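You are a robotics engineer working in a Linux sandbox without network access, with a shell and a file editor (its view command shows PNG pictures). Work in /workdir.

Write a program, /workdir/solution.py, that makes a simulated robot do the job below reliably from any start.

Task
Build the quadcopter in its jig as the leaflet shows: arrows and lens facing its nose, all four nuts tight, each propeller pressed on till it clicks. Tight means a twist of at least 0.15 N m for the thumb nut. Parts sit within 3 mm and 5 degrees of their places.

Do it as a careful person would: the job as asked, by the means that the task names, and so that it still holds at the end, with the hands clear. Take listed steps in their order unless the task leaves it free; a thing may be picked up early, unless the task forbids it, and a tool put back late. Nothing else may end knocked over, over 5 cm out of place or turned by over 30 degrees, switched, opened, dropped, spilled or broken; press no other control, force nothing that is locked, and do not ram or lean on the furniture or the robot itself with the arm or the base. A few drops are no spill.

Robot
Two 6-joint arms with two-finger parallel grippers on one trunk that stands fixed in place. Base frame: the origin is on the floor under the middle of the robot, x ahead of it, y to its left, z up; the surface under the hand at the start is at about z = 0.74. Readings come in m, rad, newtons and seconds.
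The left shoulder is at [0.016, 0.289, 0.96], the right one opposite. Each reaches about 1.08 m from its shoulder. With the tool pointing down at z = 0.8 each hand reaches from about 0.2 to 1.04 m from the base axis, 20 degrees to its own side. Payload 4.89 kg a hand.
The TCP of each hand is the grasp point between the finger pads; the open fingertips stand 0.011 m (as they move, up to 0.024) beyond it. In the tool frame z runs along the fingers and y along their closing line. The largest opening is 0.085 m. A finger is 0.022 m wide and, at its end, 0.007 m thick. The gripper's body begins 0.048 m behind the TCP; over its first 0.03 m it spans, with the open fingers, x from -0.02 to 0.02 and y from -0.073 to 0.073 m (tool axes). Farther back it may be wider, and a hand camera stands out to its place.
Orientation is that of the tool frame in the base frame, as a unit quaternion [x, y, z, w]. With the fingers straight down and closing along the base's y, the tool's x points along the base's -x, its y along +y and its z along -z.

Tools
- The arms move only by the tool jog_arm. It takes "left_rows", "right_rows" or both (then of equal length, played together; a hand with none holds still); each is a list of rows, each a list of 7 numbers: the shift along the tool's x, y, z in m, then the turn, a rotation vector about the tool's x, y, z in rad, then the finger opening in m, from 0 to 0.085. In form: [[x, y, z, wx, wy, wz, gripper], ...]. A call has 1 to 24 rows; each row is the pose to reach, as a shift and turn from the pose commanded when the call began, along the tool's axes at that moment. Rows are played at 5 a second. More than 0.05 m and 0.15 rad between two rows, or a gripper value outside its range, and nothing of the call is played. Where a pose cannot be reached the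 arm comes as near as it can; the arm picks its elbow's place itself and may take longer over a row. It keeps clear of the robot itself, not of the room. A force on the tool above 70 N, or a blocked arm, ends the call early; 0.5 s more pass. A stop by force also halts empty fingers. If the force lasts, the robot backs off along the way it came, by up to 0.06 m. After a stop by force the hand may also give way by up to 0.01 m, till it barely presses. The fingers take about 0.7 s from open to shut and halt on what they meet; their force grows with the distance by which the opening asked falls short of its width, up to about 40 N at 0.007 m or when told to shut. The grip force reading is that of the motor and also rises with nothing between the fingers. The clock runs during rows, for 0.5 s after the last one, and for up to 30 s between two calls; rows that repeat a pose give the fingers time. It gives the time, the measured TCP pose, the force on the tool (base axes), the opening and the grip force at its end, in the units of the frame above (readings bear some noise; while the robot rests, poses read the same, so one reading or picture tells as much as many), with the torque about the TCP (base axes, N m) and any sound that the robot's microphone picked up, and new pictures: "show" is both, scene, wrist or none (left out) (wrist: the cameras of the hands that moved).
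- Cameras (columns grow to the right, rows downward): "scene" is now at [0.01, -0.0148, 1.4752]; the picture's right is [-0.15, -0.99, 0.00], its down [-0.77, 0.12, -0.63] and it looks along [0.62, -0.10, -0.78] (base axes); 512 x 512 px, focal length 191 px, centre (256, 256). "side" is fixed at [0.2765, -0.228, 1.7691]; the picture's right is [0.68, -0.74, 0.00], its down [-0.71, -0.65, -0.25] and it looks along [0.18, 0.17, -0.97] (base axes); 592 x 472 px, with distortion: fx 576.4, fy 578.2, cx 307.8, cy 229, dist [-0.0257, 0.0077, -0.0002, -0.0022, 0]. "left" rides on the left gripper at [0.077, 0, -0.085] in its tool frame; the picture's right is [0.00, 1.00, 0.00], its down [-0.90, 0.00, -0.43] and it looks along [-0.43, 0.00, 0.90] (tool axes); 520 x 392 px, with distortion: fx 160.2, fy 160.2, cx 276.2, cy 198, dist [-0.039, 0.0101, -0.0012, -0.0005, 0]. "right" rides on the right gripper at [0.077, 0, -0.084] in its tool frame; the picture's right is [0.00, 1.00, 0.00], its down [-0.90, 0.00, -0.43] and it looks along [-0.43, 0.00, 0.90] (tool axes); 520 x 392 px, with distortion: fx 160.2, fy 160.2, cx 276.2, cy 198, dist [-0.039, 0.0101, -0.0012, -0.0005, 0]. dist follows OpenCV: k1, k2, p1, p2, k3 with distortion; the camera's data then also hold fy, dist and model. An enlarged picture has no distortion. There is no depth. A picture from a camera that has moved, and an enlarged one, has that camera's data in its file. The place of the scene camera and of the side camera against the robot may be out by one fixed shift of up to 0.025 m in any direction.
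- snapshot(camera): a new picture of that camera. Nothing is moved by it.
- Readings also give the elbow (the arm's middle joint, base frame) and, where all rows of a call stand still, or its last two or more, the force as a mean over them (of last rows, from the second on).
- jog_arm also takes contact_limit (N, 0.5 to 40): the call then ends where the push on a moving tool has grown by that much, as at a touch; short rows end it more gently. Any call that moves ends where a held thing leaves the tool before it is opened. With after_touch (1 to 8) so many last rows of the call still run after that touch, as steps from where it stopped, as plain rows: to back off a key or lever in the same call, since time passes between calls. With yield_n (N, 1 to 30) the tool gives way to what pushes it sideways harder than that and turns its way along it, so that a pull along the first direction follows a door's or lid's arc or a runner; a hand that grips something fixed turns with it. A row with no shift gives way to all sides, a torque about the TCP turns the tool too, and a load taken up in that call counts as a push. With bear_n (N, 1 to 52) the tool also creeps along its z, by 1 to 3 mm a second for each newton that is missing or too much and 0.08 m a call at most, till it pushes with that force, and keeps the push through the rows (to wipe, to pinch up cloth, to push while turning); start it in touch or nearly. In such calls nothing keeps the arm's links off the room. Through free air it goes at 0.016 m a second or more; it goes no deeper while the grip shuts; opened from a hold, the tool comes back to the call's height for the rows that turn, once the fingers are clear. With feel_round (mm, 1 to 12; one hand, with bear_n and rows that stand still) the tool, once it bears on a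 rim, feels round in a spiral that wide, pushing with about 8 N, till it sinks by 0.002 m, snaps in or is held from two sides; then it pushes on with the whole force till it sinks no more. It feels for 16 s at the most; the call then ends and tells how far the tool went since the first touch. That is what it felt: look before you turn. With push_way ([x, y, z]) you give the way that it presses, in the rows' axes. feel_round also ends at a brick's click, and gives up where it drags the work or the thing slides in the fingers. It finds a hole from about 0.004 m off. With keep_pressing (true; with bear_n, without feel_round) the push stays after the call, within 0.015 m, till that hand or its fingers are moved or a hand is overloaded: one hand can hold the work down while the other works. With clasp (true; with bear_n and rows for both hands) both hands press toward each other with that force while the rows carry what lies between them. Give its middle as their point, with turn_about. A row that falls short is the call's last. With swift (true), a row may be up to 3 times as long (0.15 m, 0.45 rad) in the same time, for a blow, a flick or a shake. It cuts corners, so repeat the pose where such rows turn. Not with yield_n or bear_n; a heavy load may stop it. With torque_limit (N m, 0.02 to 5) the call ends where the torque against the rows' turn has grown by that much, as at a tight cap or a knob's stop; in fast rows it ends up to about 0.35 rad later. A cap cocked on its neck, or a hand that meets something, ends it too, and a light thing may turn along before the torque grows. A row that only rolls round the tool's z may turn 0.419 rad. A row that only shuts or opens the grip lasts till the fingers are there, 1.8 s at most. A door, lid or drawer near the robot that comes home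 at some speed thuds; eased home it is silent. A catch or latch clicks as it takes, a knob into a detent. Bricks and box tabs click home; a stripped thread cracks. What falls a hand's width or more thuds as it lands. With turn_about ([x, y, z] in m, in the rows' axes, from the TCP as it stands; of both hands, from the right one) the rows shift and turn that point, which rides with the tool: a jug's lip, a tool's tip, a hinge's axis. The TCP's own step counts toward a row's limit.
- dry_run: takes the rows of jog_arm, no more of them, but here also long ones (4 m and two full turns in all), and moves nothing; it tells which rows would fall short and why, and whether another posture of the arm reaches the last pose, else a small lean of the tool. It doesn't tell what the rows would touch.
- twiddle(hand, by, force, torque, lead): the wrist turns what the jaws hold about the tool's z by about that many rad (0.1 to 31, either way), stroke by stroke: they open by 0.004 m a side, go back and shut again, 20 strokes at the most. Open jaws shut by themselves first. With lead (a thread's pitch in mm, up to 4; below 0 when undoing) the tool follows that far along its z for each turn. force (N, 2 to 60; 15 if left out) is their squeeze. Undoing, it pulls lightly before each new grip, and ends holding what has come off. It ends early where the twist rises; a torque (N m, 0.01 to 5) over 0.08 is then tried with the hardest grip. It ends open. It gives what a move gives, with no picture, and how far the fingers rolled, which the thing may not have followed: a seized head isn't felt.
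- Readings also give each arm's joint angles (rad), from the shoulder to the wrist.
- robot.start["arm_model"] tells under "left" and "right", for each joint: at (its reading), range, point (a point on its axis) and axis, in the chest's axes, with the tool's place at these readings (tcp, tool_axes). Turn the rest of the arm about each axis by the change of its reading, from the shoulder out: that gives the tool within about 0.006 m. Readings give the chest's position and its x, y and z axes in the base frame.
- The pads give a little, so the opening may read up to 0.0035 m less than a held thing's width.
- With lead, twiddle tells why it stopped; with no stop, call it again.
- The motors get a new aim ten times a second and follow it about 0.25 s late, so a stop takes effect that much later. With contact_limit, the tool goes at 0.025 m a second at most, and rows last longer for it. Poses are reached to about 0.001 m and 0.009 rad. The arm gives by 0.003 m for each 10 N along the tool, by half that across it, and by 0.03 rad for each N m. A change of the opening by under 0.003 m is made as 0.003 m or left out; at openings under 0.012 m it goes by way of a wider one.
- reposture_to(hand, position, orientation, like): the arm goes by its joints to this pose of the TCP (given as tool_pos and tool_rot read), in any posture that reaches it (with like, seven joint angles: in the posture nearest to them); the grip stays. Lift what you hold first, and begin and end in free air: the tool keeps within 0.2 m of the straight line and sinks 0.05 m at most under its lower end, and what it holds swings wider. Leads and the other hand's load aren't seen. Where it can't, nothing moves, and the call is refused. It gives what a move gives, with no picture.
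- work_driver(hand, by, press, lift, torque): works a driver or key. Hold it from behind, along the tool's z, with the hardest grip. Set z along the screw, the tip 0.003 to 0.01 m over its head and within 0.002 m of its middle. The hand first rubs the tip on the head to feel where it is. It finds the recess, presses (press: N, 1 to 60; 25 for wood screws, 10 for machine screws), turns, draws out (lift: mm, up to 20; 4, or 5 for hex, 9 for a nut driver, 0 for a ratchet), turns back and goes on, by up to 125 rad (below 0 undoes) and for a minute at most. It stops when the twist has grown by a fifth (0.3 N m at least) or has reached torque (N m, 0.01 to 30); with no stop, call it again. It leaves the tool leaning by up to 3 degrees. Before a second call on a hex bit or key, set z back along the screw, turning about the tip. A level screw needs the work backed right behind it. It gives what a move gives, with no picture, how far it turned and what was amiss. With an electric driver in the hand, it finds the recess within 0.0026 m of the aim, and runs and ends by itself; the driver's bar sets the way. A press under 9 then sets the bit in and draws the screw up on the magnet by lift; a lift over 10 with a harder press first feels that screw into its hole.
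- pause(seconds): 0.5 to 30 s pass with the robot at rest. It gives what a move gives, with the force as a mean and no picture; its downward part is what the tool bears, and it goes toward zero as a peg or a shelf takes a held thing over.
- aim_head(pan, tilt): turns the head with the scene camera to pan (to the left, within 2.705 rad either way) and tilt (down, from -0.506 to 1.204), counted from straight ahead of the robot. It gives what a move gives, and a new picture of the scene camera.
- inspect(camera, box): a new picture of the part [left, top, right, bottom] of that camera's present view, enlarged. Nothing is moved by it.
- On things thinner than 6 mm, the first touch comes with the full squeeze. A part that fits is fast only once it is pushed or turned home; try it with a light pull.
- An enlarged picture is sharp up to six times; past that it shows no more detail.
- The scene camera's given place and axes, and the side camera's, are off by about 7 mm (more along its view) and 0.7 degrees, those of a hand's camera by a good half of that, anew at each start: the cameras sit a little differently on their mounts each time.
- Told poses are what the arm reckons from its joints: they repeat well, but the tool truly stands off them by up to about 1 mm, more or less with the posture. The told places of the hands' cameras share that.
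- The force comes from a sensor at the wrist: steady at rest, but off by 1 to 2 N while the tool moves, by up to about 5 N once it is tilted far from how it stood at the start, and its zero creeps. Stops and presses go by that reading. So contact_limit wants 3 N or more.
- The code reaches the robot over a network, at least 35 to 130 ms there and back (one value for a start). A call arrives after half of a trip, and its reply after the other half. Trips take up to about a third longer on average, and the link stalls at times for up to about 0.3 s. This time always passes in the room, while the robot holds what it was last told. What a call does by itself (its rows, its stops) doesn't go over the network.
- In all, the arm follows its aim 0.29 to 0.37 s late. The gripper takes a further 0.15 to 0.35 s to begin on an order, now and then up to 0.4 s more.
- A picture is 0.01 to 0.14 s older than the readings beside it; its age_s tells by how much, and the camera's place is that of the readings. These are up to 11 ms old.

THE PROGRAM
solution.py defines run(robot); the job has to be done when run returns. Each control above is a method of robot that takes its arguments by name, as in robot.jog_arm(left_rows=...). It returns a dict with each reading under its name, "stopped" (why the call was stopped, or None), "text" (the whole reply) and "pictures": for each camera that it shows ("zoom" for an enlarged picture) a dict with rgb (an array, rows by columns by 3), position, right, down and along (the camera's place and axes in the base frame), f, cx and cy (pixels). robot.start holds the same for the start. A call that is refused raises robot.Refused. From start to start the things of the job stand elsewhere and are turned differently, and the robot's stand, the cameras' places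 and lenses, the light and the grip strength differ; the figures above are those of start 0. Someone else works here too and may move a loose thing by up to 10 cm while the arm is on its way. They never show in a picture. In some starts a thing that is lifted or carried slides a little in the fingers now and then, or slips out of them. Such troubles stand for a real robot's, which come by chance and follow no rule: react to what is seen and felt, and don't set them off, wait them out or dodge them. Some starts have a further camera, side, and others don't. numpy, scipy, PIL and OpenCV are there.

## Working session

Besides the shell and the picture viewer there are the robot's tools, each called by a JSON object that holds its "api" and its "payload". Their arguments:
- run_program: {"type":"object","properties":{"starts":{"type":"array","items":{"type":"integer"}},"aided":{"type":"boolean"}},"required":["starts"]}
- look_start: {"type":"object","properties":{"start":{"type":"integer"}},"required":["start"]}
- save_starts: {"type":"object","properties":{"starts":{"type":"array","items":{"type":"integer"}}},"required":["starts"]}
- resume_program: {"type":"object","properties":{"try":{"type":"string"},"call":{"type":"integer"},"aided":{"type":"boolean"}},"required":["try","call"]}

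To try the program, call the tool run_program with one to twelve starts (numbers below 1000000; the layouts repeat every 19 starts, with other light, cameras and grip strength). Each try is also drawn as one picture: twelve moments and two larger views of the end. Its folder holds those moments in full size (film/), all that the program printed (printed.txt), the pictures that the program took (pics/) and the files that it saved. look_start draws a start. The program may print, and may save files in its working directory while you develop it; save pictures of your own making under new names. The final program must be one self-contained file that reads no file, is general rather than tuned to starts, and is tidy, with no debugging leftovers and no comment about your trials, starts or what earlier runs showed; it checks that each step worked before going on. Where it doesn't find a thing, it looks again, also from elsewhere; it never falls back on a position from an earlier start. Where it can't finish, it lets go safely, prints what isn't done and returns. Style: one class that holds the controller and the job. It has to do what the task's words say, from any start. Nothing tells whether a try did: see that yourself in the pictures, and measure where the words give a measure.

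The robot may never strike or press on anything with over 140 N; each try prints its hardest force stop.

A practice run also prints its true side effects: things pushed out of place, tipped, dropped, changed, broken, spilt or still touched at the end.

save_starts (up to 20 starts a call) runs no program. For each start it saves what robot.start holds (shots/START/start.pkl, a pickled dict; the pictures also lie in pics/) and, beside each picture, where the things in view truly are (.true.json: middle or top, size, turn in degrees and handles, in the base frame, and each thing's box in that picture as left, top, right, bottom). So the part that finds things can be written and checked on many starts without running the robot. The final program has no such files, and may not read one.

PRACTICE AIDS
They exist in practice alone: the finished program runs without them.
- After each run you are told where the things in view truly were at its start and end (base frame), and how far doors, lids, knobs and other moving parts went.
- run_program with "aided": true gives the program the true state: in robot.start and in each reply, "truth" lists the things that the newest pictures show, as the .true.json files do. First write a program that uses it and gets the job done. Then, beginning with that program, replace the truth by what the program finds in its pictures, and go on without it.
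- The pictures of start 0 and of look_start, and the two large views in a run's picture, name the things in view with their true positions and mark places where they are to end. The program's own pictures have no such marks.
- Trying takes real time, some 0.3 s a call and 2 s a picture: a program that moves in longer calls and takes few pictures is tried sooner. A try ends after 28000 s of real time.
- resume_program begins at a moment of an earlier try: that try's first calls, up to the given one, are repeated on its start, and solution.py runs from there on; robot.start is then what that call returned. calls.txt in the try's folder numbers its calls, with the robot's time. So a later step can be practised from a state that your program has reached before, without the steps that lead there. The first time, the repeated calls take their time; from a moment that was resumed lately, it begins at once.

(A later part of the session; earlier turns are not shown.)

```bash
cd /workdir && ls && ls src dev && wc src/*.py
```

```text
build.sh
dev
old
pics
runs
shots
solution.py
src
start0
view
dev:
arms.py
armtrack.py
base.py
cal0.pkl
cal0.py
cal1.pkl
cal9.pkl
cal9.py
camset.py
col.pkl
col.py
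col2.py
ds.py
e1.py
e2.py
e3.py
e4.py
e5.py
ed.py
fing.py
fing2.py
fing3.py
inh.py
lib.py
m.py
m_frame.py
m_leaf.py
m_parts.py
m_prop.py
meas.py
mlog.py
proto.py
proto2.py
r0.py
r1.py
rv.py
sec.sh
sl3sum.py
slide.py
slide2.py
t_cam.py
t_col.py
t_loc.py
t_mc.py
t_plan.py
t_prop.py
t_reach.py
t_setup.py
t_slide.py
t_slide3.py
t_spot.py
t_work.py
t_x.py
trace.py
tw_bump.py
tw_reach.py
tw_short.py
tw_track.py
util.py
v9.py

src:
a_geom.py
b_vision.py
c_kit.py
d_bench.py
e_job.py
   327   1731  13862 src/a_geom.py
   270   1621  13851 src/b_vision.py
   295   1983  15124 src/c_kit.py
   342   2299  18926 src/d_bench.py
   804   4390  40938 src/e_job.py
  2038  12024 102701 total
```

```bash
cd /workdir && cat dev/sec.sh; grep -n -i "camera" runs/015_start112/log.txt | cut -c1-220 | head -70
```

```text
#!/bin/bash
# sec.sh RUN 'from-regex' [nlines] [cut]
awk -v pat="$2" 'f||$0~pat{f=1;print}' /workdir/runs/$1/log.txt | grep -v "settle miss\|^  File\|^    [a-z]\|^ *[~^]" | head -${3:-40} | cut -c1-${4:-230}
13:  46.9 c33     identify [ 211.  -124.8   -5.5] camera [213.2 -124.9 -1.0] tilt 180.0 yaw -145.0 c1.45 s0.50 l0.34
125: 375.6 c262  == camera
127: 382.9 c265    chose left camera [214.0 -123.9 -1.0] tilt 179.9 yaw -144.9 c1.45 s0.50 l0.34
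128: 387.5 c268    reloc 1 camera [214.0 -124.4 -1.5] tilt 179.9 yaw -145.1 c1.40 s0.60 l0.25
130: 391.9 c273    reloc 2 camera [214.3 -124.4 -1.8] tilt 179.8 yaw -145.2 c1.55 s0.55 l0.46
132: 402.8 c277    reloc 3 camera [213.6 -124.3 -0.8] tilt 179.8 yaw -145.2 c1.47 s0.48 l0.34
137: 434.3 c291    set down camera [8.0 -106.5 0.2] tilt 90.2 yaw -112.0 c1.47 s0.48 l0.34
138: 434.3 c291  == camera
140: 437.8 c293    chose left camera [8.0 -106.5 0.2] tilt 90.2 yaw -112.0 c1.47 s0.48 l0.34
141: 442.1 c296    reloc 1 camera [7.4 -106.6 0.5] tilt 90.0 yaw -111.8 c1.45 s0.58 l0.15
143: 447.5 c301    reloc 2 camera [7.6 -106.6 -1.1] tilt 90.1 yaw -111.7 c1.44 s0.53 l0.38
145: 455.5 c304    reloc 3 camera [7.5 -106.5 -1.4] tilt 90.0 yaw -111.0 c1.34 s0.50 l0.42
149: 470.7 c313  !! SETBACK in grip : the camera was not gripped squarely
150: 470.7 c313  RECOVER; last located camera [7.5 -106.5 -1.4] tilt 90.0 yaw -111.0 c1.34 s0.50 l0.42
151: 477.0 c317  == camera
153: 478.9 c319    chose left camera [7.3 -107.5 -1.3] tilt 90.2 yaw -108.9 c1.34 s0.50 l0.42
154: 483.3 c322    reloc 1 camera [6.9 -108.0 -0.1] tilt 90.0 yaw -111.2 c1.44 s0.57 l0.08
156: 488.6 c327    reloc 2 camera [7.0 -108.0 -0.9] tilt 90.1 yaw -111.1 c1.52 s0.55 l0.40
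158: 496.5 c330    reloc 3 camera [6.9 -107.9 -1.6] tilt 90.0 yaw -110.8 c1.30 s0.51 l0.38
162: 512.0 c339  !! SETBACK in grip : the camera was not gripped squarely
163: 512.0 c339  RECOVER; last located camera [6.9 -107.9 -1.6] tilt 90.0 yaw -110.8 c1.30 s0.51 l0.38
164: 518.3 c343  == camera
166: 520.3 c345    chose right camera [4.2 -109.6 -1.6] tilt 90.0 yaw -111.4 c1.30 s0.51 l0.38
167: 529.4 c349    reloc 1 camera [6.0 -109.0 1.6] tilt 90.1 yaw -110.5 c1.48 s0.57 l0.08
169: 534.6 c354    reloc 2 camera [6.2 -109.0 -0.8] tilt 90.1 yaw -110.2 c1.42 s0.53 l0.39
171: 542.4 c357  !! SETBACK in relocate : the camera is no longer where it was
172: 542.4 c357  RECOVER; last located camera [6.2 -109.0 -0.9] tilt 90.0 yaw -110.2 c1.06 s0.54 l0.33
173: 551.7 c362    identify [  -4.4 -104.8   -5.5] camera [6.1 -108.9 -1.6] tilt 90.0 yaw -108.7 c1.42 s0.51 l0.07
174: 551.7 c362  == camera
179: 572.0 c374    chose right camera [6.1 -108.9 -1.6] tilt 90.0 yaw -108.7 c1.42 s0.51 l0.07
180: 576.1 c377    reloc 1 camera [6.1 -108.8 0.6] tilt 90.1 yaw -110.3 c1.50 s0.56 l0.10
182: 581.1 c382    reloc 2 camera [6.4 -108.9 -1.2] tilt 90.0 yaw -110.1 c1.43 s0.49 l0.35
184: 588.9 c385    reloc 3 camera [6.3 -109.1 -1.0] tilt 90.0 yaw -110.1 c1.12 s0.50 l0.32
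188: 605.9 c395  !! SETBACK in grip : the camera was not gripped squarely
189: 605.9 c395  RECOVER; last located camera [6.3 -109.1 -1.0] tilt 90.0 yaw -110.1 c1.12 s0.50 l0.32
190: 612.2 c399  == camera
192: 614.1 c401    chose right camera [12.0 -110.3 -1.1] tilt 89.8 yaw -111.6 c1.12 s0.50 l0.32
193: 618.3 c404    reloc 1 camera [6.1 -109.0 0.1] tilt 90.0 yaw -110.3 c1.49 s0.56 l0.06
195: 623.5 c409    reloc 2 camera [6.3 -109.0 -1.1] tilt 90.1 yaw -110.0 c1.43 s0.52 l0.37
197: 631.1 c412    reloc 3 camera [6.3 -109.1 -0.9] tilt 90.1 yaw -110.1 c1.10 s0.55 l0.35
201: 647.4 c422  !! SETBACK in grip : the camera was not gripped squarely
202: 647.4 c422  RECOVER; last located camera [6.3 -109.1 -0.9] tilt 90.1 yaw -110.1 c1.10 s0.55 l0.35
203: 653.7 c426  == camera
205: 655.6 c428    chose left camera [3.1 -107.3 -0.9] tilt 90.1 yaw -106.3 c1.10 s0.55 l0.35
206: 665.6 c432    reloc 1 camera [6.5 -109.5 0.3] tilt 90.1 yaw -109.7 c1.44 s0.58 l0.14
208: 671.0 c437    reloc 2 camera [6.7 -109.6 -0.8] tilt 90.1 yaw -109.5 c1.46 s0.53 l0.39
210: 678.9 c440    reloc 3 camera [6.6 -109.6 -1.4] tilt 90.0 yaw -109.4 c1.12 s0.50 l0.35
214: 694.6 c450  !! SETBACK in grip : the camera was not gripped squarely
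215: 694.6 c450  RECOVER; last located camera [6.6 -109.6 -1.4] tilt 90.0 yaw -109.4 c1.12 s0.50 l0.35
216: 701.0 c454  == camera
218: 702.9 c456    chose left camera [8.5 -109.2 -1.5] tilt 90.0 yaw -110.4 c1.12 s0.50 l0.35
219: 707.0 c459    reloc 1 camera [6.6 -109.1 0.4] tilt 90.0 yaw -109.6 c1.44 s0.58 l0.10
221: 712.4 c464    reloc 2 camera [6.8 -109.1 -1.2] tilt 90.1 yaw -109.5 c1.52 s0.53 l0.39
223: 720.3 c467    reloc 3 camera [6.7 -109.2 -1.4] tilt 90.0 yaw -109.3 c1.16 s0.52 l0.38
227: 735.5 c476  !! SETBACK in grip : the camera was not gripped squarely
228: 735.5 c476  RECOVER; last located camera [6.7 -109.2 -1.4] tilt 90.0 yaw -109.3 c1.16 s0.52 l0.38
229: 741.8 c480  == camera
231: 743.7 c482    chose left camera [7.0 -109.8 -1.4] tilt 89.9 yaw -106.8 c1.16 s0.52 l0.38
232: 747.6 c485    reloc 1 camera [6.2 -110.2 0.2] tilt 90.0 yaw -109.6 c1.45 s0.58 l0.16
234: 752.9 c490    reloc 2 camera [6.7 -110.4 -0.7] tilt 90.0 yaw -109.7 c1.55 s0.50 l0.41
236: 760.8 c493    reloc 3 camera [6.6 -110.3 -1.6] tilt 90.0 yaw -109.4 c1.16 s0.45 l0.32
240: 777.2 c503  !! SETBACK in grip : the camera was not gripped squarely
241: 777.2 c503  RECOVER; last located camera [6.6 -110.3 -1.6] tilt 90.0 yaw -109.4 c1.16 s0.45 l0.32
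242: 783.6 c507  == camera
244: 785.5 c509    chose right camera [12.6 -112.7 -1.6] tilt 89.9 yaw -107.6 c1.16 s0.45 l0.32
245: 794.5 c513    reloc 1 camera [5.5 -111.4 -0.0] tilt 90.0 yaw -110.1 c1.50 s0.55 l0.10
247: 799.8 c518    reloc 2 camera [5.7 -111.5 -1.2] tilt 90.0 yaw -109.9 c1.41 s0.51 l0.36
249: 807.6 c521  !! SETBACK in relocate : the camera is no longer where it was
250: 807.6 c521  RECOVER; last located camera [5.7 -111.5 -1.0] tilt 90.1 yaw -110.1 c1.00 s0.52 l0.31
251: 816.9 c526    identify [  -5.4 -107.3   -5.5] camera [5.0 -111.3 -1.0] tilt 90.0 yaw -109.2 c1.40 s0.55 l0.07
```

```bash
cd /workdir && sed -n 1,420p src/e_job.py
```

```text
# ---------------------------------------------------------------- the robot and its job

TABLE_LEVEL = 0.74      # roughly; the hand cameras measure it
CRUISE = 0.125          # height of the TCP over the mat between places
STANDOFF = 0.045        # from where a grasp is approached
HOVER = 50              # mm over the frame at which a held part is measured
WIDE_OPEN = 0.085
NUT_PITCH, NUT_TORQUE = 0.8, 0.24


class Setback(Exception):
    """A step did not work, but may on another try."""


def find_mat(view):
    """The middle of the blue mat in a picture of the whole bench."""
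    cell = 5 * MM
    x, y = np.mgrid[0.1:1.0:cell, -0.75:0.75:cell]
    ground = np.dstack([x, y, np.full(x.shape, TABLE_LEVEL + MAT_THICKNESS)])
    tint = sample(chroma(view.rgb), view.pixels(ground))
    blue = np.clip(tint[..., 1] - tint[..., 0], -0.4, 0.2)
    inner, outer = (cv2.blur(blue, tuple(np.round((MAT_SIZE[::-1] + rim) / cell).astype(int).tolist())) for rim in (0, 0.08))
    return ground.reshape(-1, 3)[np.argmax(2 * inner - outer)]


class QuadcopterBuilder:
    """Drives the two arms, one at a time, through the steps of the leaflet."""

    def __init__(self, robot):
        self.robot, self.readings = robot, dict(robot.start)
        self.hands = []
        for name, side in (("right", -1), ("left", 1)):
            lens, tool = View(robot.start["pictures"][name]), self.pose_of(name)
            shoulder = np.array(robot.start["arm_model"][name]["point"][0])
            self.hands.append(Hand(name, side, shoulder, lens, tool.inv() @ lens.told, tool, WIDE_OPEN))
        self.hand = self.hands[0]
        self.seats, self.loose, self.racks = leaflet_steps(), [], []
        self.bench = self.obstacles = None
        self.surveys = self.clicks = 0

    # ------------------------------------------------------------ controls

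    def call(self, control, **arguments):
        reply = getattr(self.robot, control)(**arguments)
        self.readings.update(reply)
        self.clicks += any(sound in str(reply.get("heard")) for sound in ("snap", "click"))
        return reply

    def pose_of(self, name):
        return Pose(self.readings[f"{name}_tool_pos"], Rotation.from_quat(self.readings[f"{name}_tool_rot"]).as_matrix())

    @property
    def tool(self):
        return self.pose_of(self.hand.name)

    @property
    def width(self):
        return self.readings[f"{self.hand.name}_gripper_width"]

    def rows(self, poses):
        """These poses as the argument of jog_arm or dry_run."""
        back, rows, twist = self.hand.aim.inv(), [], np.zeros(3)
        for local in (back @ pose for pose in poses):
            ways = rotvec(local.R) * np.ones((2, 1))
            ways[1] -= 2 * np.pi * unit(ways[1])
            twist = ways[np.argmin(np.linalg.norm(ways - twist, axis=1))]
            rows.append(np.r_[local.p, twist, self.hand.opening].tolist())
        return rows

    def anchor(self):
        """Where the robot chose the commanded pose itself, takes it from the readings."""
        step = self.tool.step_to(self.hand.aim)
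        self.hand.aim = self.tool.nudged(np.where(np.abs(step) < [0.9 * MM] * 3 + [0.009] * 3, step, 0))

    def play(self, poses, **options):
        """Leads the hand through poses that lie one row apart. Tells whether a touch ended the move."""
        hand = self.hand
        while poses:
            rows = self.rows(poses[:24])
            too_far = np.linalg.norm(np.diff(np.array(rows)[:, 3:6], axis=0), axis=1) > 0.149
            count = 1 + int(np.argmax(np.r_[too_far, True]))
            reply = self.call("jog_arm", **{f"{hand.name}_rows": rows[:count]}, **options)
            stopped, short = reply["stopped"], "out of reach" in reply["text"]
            at_rest = count > 1 and poses[count - 1] is poses[count - 2]
            hand.aim, poses = poses[count - 1], poses[count:]
            astray = np.abs(self.tool.step_to(hand.aim)) > np.repeat([0.004, 0.03] if at_rest else [0.012, 0.06], 3)
            if stopped or short or astray.any() or "bear_n" in options:
                self.anchor()
            if hand.load and (self.width < (hand.load.plan.grip.width - 5) * MM or "left the" in (stopped or "")):
                part = self.unload()
                part.pose, part.colour, part.support = self.obstacles.dropped(part.kind.model, part.pose), 0.0, 0.0
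                raise Setback(f"the {part.kind.name} slipped out of the fingers")
            if short or (stopped and not options):
                raise Setback(stopped or "the arm fell short")
            if stopped:
                return True
        return False

    def move(self, goal, step=0.045, hold=0, **options):
        return self.play((self.hand.line(self.hand.aim, goal, step) or [goal]) + [goal] * hold, **options)

    def shift(self, way, step=0.045, hold=0, **options):
        return self.move(self.hand.aim.shifted(way), step, hold, **options)

    def set_fingers(self, opening):
        self.hand.opening = float(np.clip(opening, 0, WIDE_OPEN))
        self.move(self.hand.aim, hold=1)

    def settle(self, goal):
        """Comes as near to a pose as the arm can, whose aims go in whole millimetres."""
        self.move(goal, hold=1)
        for _ in range(3):
            miss = self.tool.step_to(goal)
            miss[np.abs(miss) < [0.58 * MM] * 3 + [0.0055] * 3] = 0
            if not miss.any():
                break
            self.move(self.hand.aim.nudged(np.r_[np.round(miss[:3] / MM) * MM, miss[3:]]))
        self.anchor()

    @property
    def cruise_level(self):
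        return (self.bench.mat_level if self.bench else TABLE_LEVEL + MAT_THICKNESS) + CRUISE

    def route(self, start, goal):
        """Poses that lead over the things on the bench, and round the leaflet where it is in the way."""
        step = start.step_to(goal)
        if np.linalg.norm(step[:2]) < 0.01 and np.linalg.norm(step[3:]) < 0.15:
            return self.hand.line(start, goal) or [goal]
        routes, body = [], hull(WIDE_OPEN)
        if load := self.hand.load:
            body = np.concatenate([body, load.held(load.part.kind.model.corners).astype(np.float32)])
        for rise, retreat in ((0, 0), (0.05, 0), (0.05, 0.08), (0.14, 0.15)):
            first, last = (pose.shifted(Z * max(0, self.cruise_level + rise - pose.p[2])) for pose in (start, goal))
            stops = [first, first.shifted(-X * retreat), last.shifted(-X * retreat), last]
            across = [pose for a, b in itertools.pairwise(stops) for pose in self.hand.line(a, b)]
            nearness = self.obstacles.cost(across[:-1], body).max(initial=0) if self.obstacles else 0
            routes.append((nearness + 0.3 * len(routes), self.hand.line(start, first) + across + self.hand.line(last, goal)))
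            if nearness == 0:
                break
        return min(routes, key=lambda route: route[0])[1]

    def travel(self, goal, hold=1):
        self.play(self.route(self.hand.aim, goal) + [goal] * hold)

    def in_reach(self, goals):
        """Whether the arm can travel to one, two, three or four poses in turn."""
        legs = [self.route(a, b) for a, b in itertools.pairwise([self.hand.aim] + goals)]
        path = [pose for leg in legs for pose in leg[::-(len(leg) * len(legs) // 24 + 1)][::-1]]
        try:
            return "fall short" not in self.call("dry_run", **{f"{self.hand.name}_rows": self.rows(path)})["text"]
        except self.robot.Refused:
            return False

    def rise(self):
        """Straight up to the height for travelling. A part that holds the hand back is left where it is."""
        while (way := self.cruise_level - self.hand.aim.p[2]) > MM and self.shift(Z * way, 0.01, contact_limit=15):
            if not self.hand.load:
                raise Setback("the hand is caught")
            self.let_go()

    def park(self):
        self.travel(pointing_down([0.42, 0.55 * self.hand.side, 1.02]), hold=0)

    def use(self, hand):
        if hand is not self.hand:
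            self.park()
            self.hand = hand

    # ------------------------------------------------------------ looking

    def things(self, without=None):
        """Model and pose of everything known to be on the mat or round it."""
        frame = self.hand.frame
        return ([(FRAME.model, frame)] + [(seat.kind.model, frame @ seat.pose) for seat in self.seats if seat.pose]
                + [(part.kind.model, part.pose) for part in self.loose if part is not without])

    def planner(self, without=None):
        self.obstacles = Obstacles(self.bench, self.things(without))
        return Planner(self.obstacles, self.hand)

    def look(self, point, half):
        """An enlarged picture of what lies within half of a point."""
        hand, lens = self.hand, self.hand.lens
        lens.camera = self.tool @ hand.eye @ hand.mount
        size = lens.size * np.clip(2 * half * lens.scale(point) / lens.size[1], 1 / 6, 1)
        corner = np.clip(lens.pixels(point) - size / 2, 0, lens.size - size)
        box = np.round(np.r_[corner, corner + size]).astype(int).tolist()
        view = View(self.call("inspect", camera=hand.name, box=box)["pictures"]["zoom"], hand.mount, hand.cast)
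        fingers = hand_model(round(self.width / MM))
        view.blockers = [(fingers, self.tool)]
        view.behind_hand = view.silhouette(fingers.solids, self.tool, MM)
        return view

    def look_at(self, part):
        """A close picture of a part, in which all other known things are set aside."""
        view = self.look(part.middle, max(0.025, part.kind.model.radius + 0.008))
        own = view.silhouette(part.kind.model.bodies, part.pose)
        colours = view.colours[own]
        for model, pose in self.things(without=part):
            view.explain(model, pose)
        view.colours[own] = colours
        for other in self.loose:
            if view.scale(other.middle) > view.scale(part.middle) and np.linalg.norm(other.middle - part.middle) < 0.08:
                view.block(other.kind.model, other.pose)
        return view

    def stand_to_see(self, point, distance, lean, heading):
        """Brings the camera over a point, from as near to that side as the things about allow."""
        options = [(self.hand.viewpoint(point, distance + rise, max(lean, least), heading + yaw), abs(wrap(yaw)) + 20 * rise + least)
                   for yaw in around(12) for rise in (0, 0.05) for least in (0, 0.4)]
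        costs = self.planner().cost([pose for pose, _ in options], WIDE_OPEN) + [cost for _, cost in options]
        for k in np.argsort(costs)[:12]:
            if self.in_reach([options[k][0]]):
                return self.travel(options[k][0])
        raise Setback("there is no place to look from")

    def find_frame(self, guess):
        """Looks for the frame in its jig from ever higher up. Returns its pose and the picture."""
        for distance in (0.3, 0.38, 0.46):
            self.travel(self.hand.viewpoint(guess, distance, 0, 0))
            view = self.look(guess, 0.4 * distance)
            view.cast = self.hand.cast = np.median(chroma(view.rgb).reshape(-1, 2), 0) - MAT_CHROMA
            level = TABLE_LEVEL + MAT_THICKNESS
            found = [locate(FRAME, [view], place, 0, [level]) for place, area in view.blobs(FRAME.colours, level + MAT_BELOW_FRAME)
                     if 0.4 < area / FRAME.area < 2]
            best = max(found, key=lambda part: part.colour, default=None)
            if best and best.colour > 0.5:
                return best.pose, view
        raise Setback("the frame was not found")

    def calibrate(self, guess):
        """Measures the frame and how this hand's camera sits: by four pictures, and a touch for the height."""
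        hand = self.hand
        hand.opening, hand.mount = 0.06, Pose()
        frame, wide = self.find_frame(guess)
        views, middle = [wide], frame(Z * 0.01)
        for heading, distance, lean in ((-1.5, 0.18, 0.35), (1.5, 0.2, 0.3), (0, 0.19, 0.1)):
            self.travel(hand.viewpoint(middle, distance, lean, heading))
            views.append(self.look(middle, 0.066))
        mount, frame, support = fit_mount(FRAME.model, frame, views)
        if support < 0.25:
            raise Setback("the camera could not be calibrated")
        hand.opening = 0.0
        self.travel(pointing_down(frame(Z * 0.09), frame.yaw), hold=2)
        for depth, step in ((0.09, 0.005), (0.008, MM)):
            if not self.shift(-Z * depth, step, contact_limit=4):
                raise Setback("the frame was not felt")
            error = self.tool.p[2] - reach(0) * MM - frame.p[2]
            self.shift(Z * 0.003, hold=1)
        self.shift(Z * 0.06, 0.02)
        if abs(error) > 0.02:
            raise Setback("something lies on the frame")
        hand.mount, hand.frame = mount.shifted(-error * hand.eye.R[2]), frame.shifted(error * Z)

    def set_up(self):
        for self.hand in self.hands:
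            self.park()
        guess = find_mat(View(self.call("aim_head", pan=0.0, tilt=0.95)["pictures"]["scene"]))
        for hand in self.hands:
            self.use(hand)
            self.retry(lambda: self.calibrate(guess), 3)
            self.bench = self.bench or Bench(hand.frame)
            guess = hand.frame.p
            self.sweep()
        self.racks = [(part.kind.model, part.pose) for part in self.loose if part.kind in RACKED]

    def sweep(self):
        """Searches this hand's half of the bench, from other places each time."""
        hand = self.hand
        hand.opening = WIDE_OPEN
        dx, dy, heading = [(0, 0, 0), (-0.04, 0.06, 0.6), (0.03, -0.05, -0.6)][self.surveys % 3]
        for x, y in ((-0.08, 0.1), (0.12, 0.1), (0.12, 0.3), (-0.08, 0.3)):
            point = np.r_[hand.frame.p[:2] + [x + dx, (y + dy) * hand.side], self.bench.mat_level]
            self.travel(hand.viewpoint(point, 0.3, 0.17, heading))
            view = self.look(point, 0.16)
            if not self.surveys:
                self.bench.record(view)
                self.bench.outline_leaflet()
            self.spot(view)

    def survey(self):
        self.surveys += 1
        for hand in sorted(self.hands, key=lambda hand: hand is not self.hand):
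            self.use(hand)
            self.sweep()

    def look_round(self, point):
        point = np.r_[point[:2], self.bench.mat_level]
        self.hand.opening = WIDE_OPEN
        self.stand_to_see(point, 0.28, 0.1, 0)
        self.spot(self.look(point, 0.15))

    def spot(self, view, keep=None):
        """Brings the loose parts up to date by a picture just taken from above, and maps all else as obstacles."""
        self.loose = [part for part in self.loose if part is keep or not view.shows(part.middle, part.kind.model.radius / 2)
                      or colour_fit(part.kind.model, part.pose, [view]) > 0.1]
        for model, pose in self.things():
            view.explain(model, pose)
        wanted = list(dict.fromkeys(seat.kind for seat in self.seats if not seat.pose))
        for colour in dict.fromkeys(kind.colours[0] for kind in wanted):
            family, tried = [kind for kind in wanted if kind.colours[0] == colour], []
            while patch := next(self.patches(view, family, tried), None):
                tried.append(patch[0])
                if part := self.identify(*patch):
                    self.loose.append(part)
                    view.explain(part.kind.model, part.pose)
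        self.bench.record(view)

    def patches(self, view, family, tried):
        """Patches of colour near the mat that may be parts: their places, and the kinds that fit their size."""
        bench = self.bench
        for place, area in view.blobs([colour for kind in family for colour in kind.colours], bench.mat_level + 0.008):
            kinds = [kind for kind in family if 0.3 < area / kind.area < 3]
            if (kinds and view.shows(place, 0.012) and np.all(np.abs(place - self.hand.frame.p)[:2] < MAT_SIZE / 2 + 0.18)
                    and not bench.leaflet[tuple(bench.cells(place))]
                    and all(np.linalg.norm(place - other) > 0.004 for other in tried)):
                yield place, kinds

    def identify(self, place, kinds):
        """The new part that a closer picture shows at that place, if any."""
        view = self.look(place, max(0.04, *(kind.model.radius + 0.01 for kind in kinds)))
        for model, pose in self.things():
            view.explain(model, pose)
        part = max((locate(kind, [view], place, *self.floors(kind, place)) for kind in kinds),
                   key=lambda part: part.support + colour_fit(part.kind.model, part.pose, [view], cap=1))
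        round_it = view.colours[view.ring(part.kind.model.bodies, part.pose, 3 * MM, 12 * MM) & ~view.behind_hand]
        on_bench = np.isin(round_it, (MAT, WOOD, BLACK, KNOWN)).sum() > 0.55 * len(round_it)
        return part if part.likely and on_bench and not any(part.overlaps(other) for other in self.loose) else None

    def floors(self, kind, place):
        """The height of the ground there, and the heights at which a part of that kind may rest."""
        floors, frame = self.bench.levels(place, min(kind.model.radius, 0.025)), self.hand.frame
        if kind in RACKED:
            floors.append(self.bench.mat_level + RACK_HEIGHT)
        if np.abs(place - frame.p)[:2].max() < 0.06:
            floors += list(frame.p[2] + np.array([3, 18, 34]) * MM)
        return floors[0], floors

    # ------------------------------------------------------------ taking a part

    def free_sites(self, part):
        reserved = self.racks + [(seat.kind.model, self.hand.frame @ seat.pose_at(seat.height))
                                 for seat in self.seats if not seat.carrier]
        return self.obstacles.free_sites(part.kind.model.radius, part.middle, reserved)

    def plans(self, part, seat):
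        """Ways to bring a part to its seat, or else to a better place on the bench, best first."""
        planner = self.planner(without=part)
        direct = sorted(planner.to_seat(part, self.hand.frame @ seat.pose_at(seat.height)))[:16] if seat else []
        yield from (plan for plan in direct if plan.cost < 9)
        yield from sorted([plan for plan in direct if plan.cost >= 9] + planner.to_bench(part, self.free_sites(part)))

    def plan(self, part, seat):
        """The best of them that the arm can follow."""
        for plan in self.plans(part, seat):
            pick, place = plan.pick, plan.target @ plan.grasp
            approaches = [end.backed(distance) for end in (pick, place) for distance in (STANDOFF / 2, STANDOFF)]
            if (self.obstacles.cost(approaches, hull(plan.opening)).max() < 100
                    and self.in_reach([pick.backed(STANDOFF), pick, place, place.backed(STANDOFF)])):
                return plan
        return None

    def relocate(self, part, views):
        kind = part.kind
        lowest, (ground, any_floor) = part.pose(kind.model.corners)[:, 2].min(), self.floors(kind, part.middle)
        for floors in ([max(lowest, ground)] + [None] * (len(views) > 1), any_floor):
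            found = locate(kind, views, part.middle, ground, floors, [part.pose])
            if found.likely and colour_fit(kind.model, found.pose, views[-1:]) > 0.35:
                foot = min(found.pose(kind.model.corners), key=lambda corner: corner[2])
                sunk = self.bench.ground[tuple(self.bench.cells(foot))] - foot[2]
                part.pose = found.pose.shifted(Z * sunk * (0 < sunk < 3 * MM))
                part.colour, part.support, part.lead = found.colour, found.support, found.lead
                self.loose = [other for other in self.loose if other is part or not part.overlaps(other)]
                return
        self.loose.remove(part)
        raise Setback(f"the {kind.name} is no longer where it was")

    def measure(self, part, seat):
        """Looks at a loose part from above, from the side if it leaves a doubt, and from the start of the grasp."""
        hand, kind = self.hand, part.kind
        plan = next(self.plans(part, seat), None)
        heading = hand.heading(plan.pick) if plan and plan.fits else 0.0
        hand.opening = 0.06
        self.stand_to_see(part.middle, 0.2, 0, heading)
        views = [self.look_at(part)]
        self.relocate(part, views)
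        self.spot(self.look(part.middle, 0.09), keep=part)
        plan = self.plan(part, seat)
        doubtful = kind is CAMERA or part.pose.R[2, 2] < 0.98 or not plan
        for side in (0, 1.2):
            if doubtful or part.lead < 0.1:
                self.stand_to_see(part.middle, 0.19, 0.55, side + (part.pose.yaw + np.pi if kind is CAMERA else heading + 1))
                views.append(self.look_at(part))
                self.relocate(part, views)
                plan, doubtful = self.plan(part, seat), False
        if plan:
            self.travel(plan.pick.backed(STANDOFF))
            views.append(self.look_at(part))
            self.relocate(part, views)

    def approach(self, pick, opening):
        """Brings the open fingers down round a part."""
        self.hand.opening = opening
        self.travel(pick.backed(STANDOFF), hold=3)
        if self.move(pick.backed(3 * MM), 0.005, contact_limit=6):
            self.move(pick.backed(STANDOFF), 0.01)
            raise Setback("the fingers met something beside the part")
        self.settle(pick.backed(3 * MM))
        self.move(self.hand.aim.backed(-3 * MM), MM, contact_limit=5)

    def pinch(self, tool, opening, width):
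        """Brings what lies between the fingers to their middle, and leaves it there."""
        self.approach(tool, opening)
        self.set_fingers(width)
        self.set_fingers(opening)
        self.move(tool.backed(STANDOFF), 0.012)

    def grip(self, part, plan):
        hand = self.hand
        self.approach(plan.pick, plan.opening)
```

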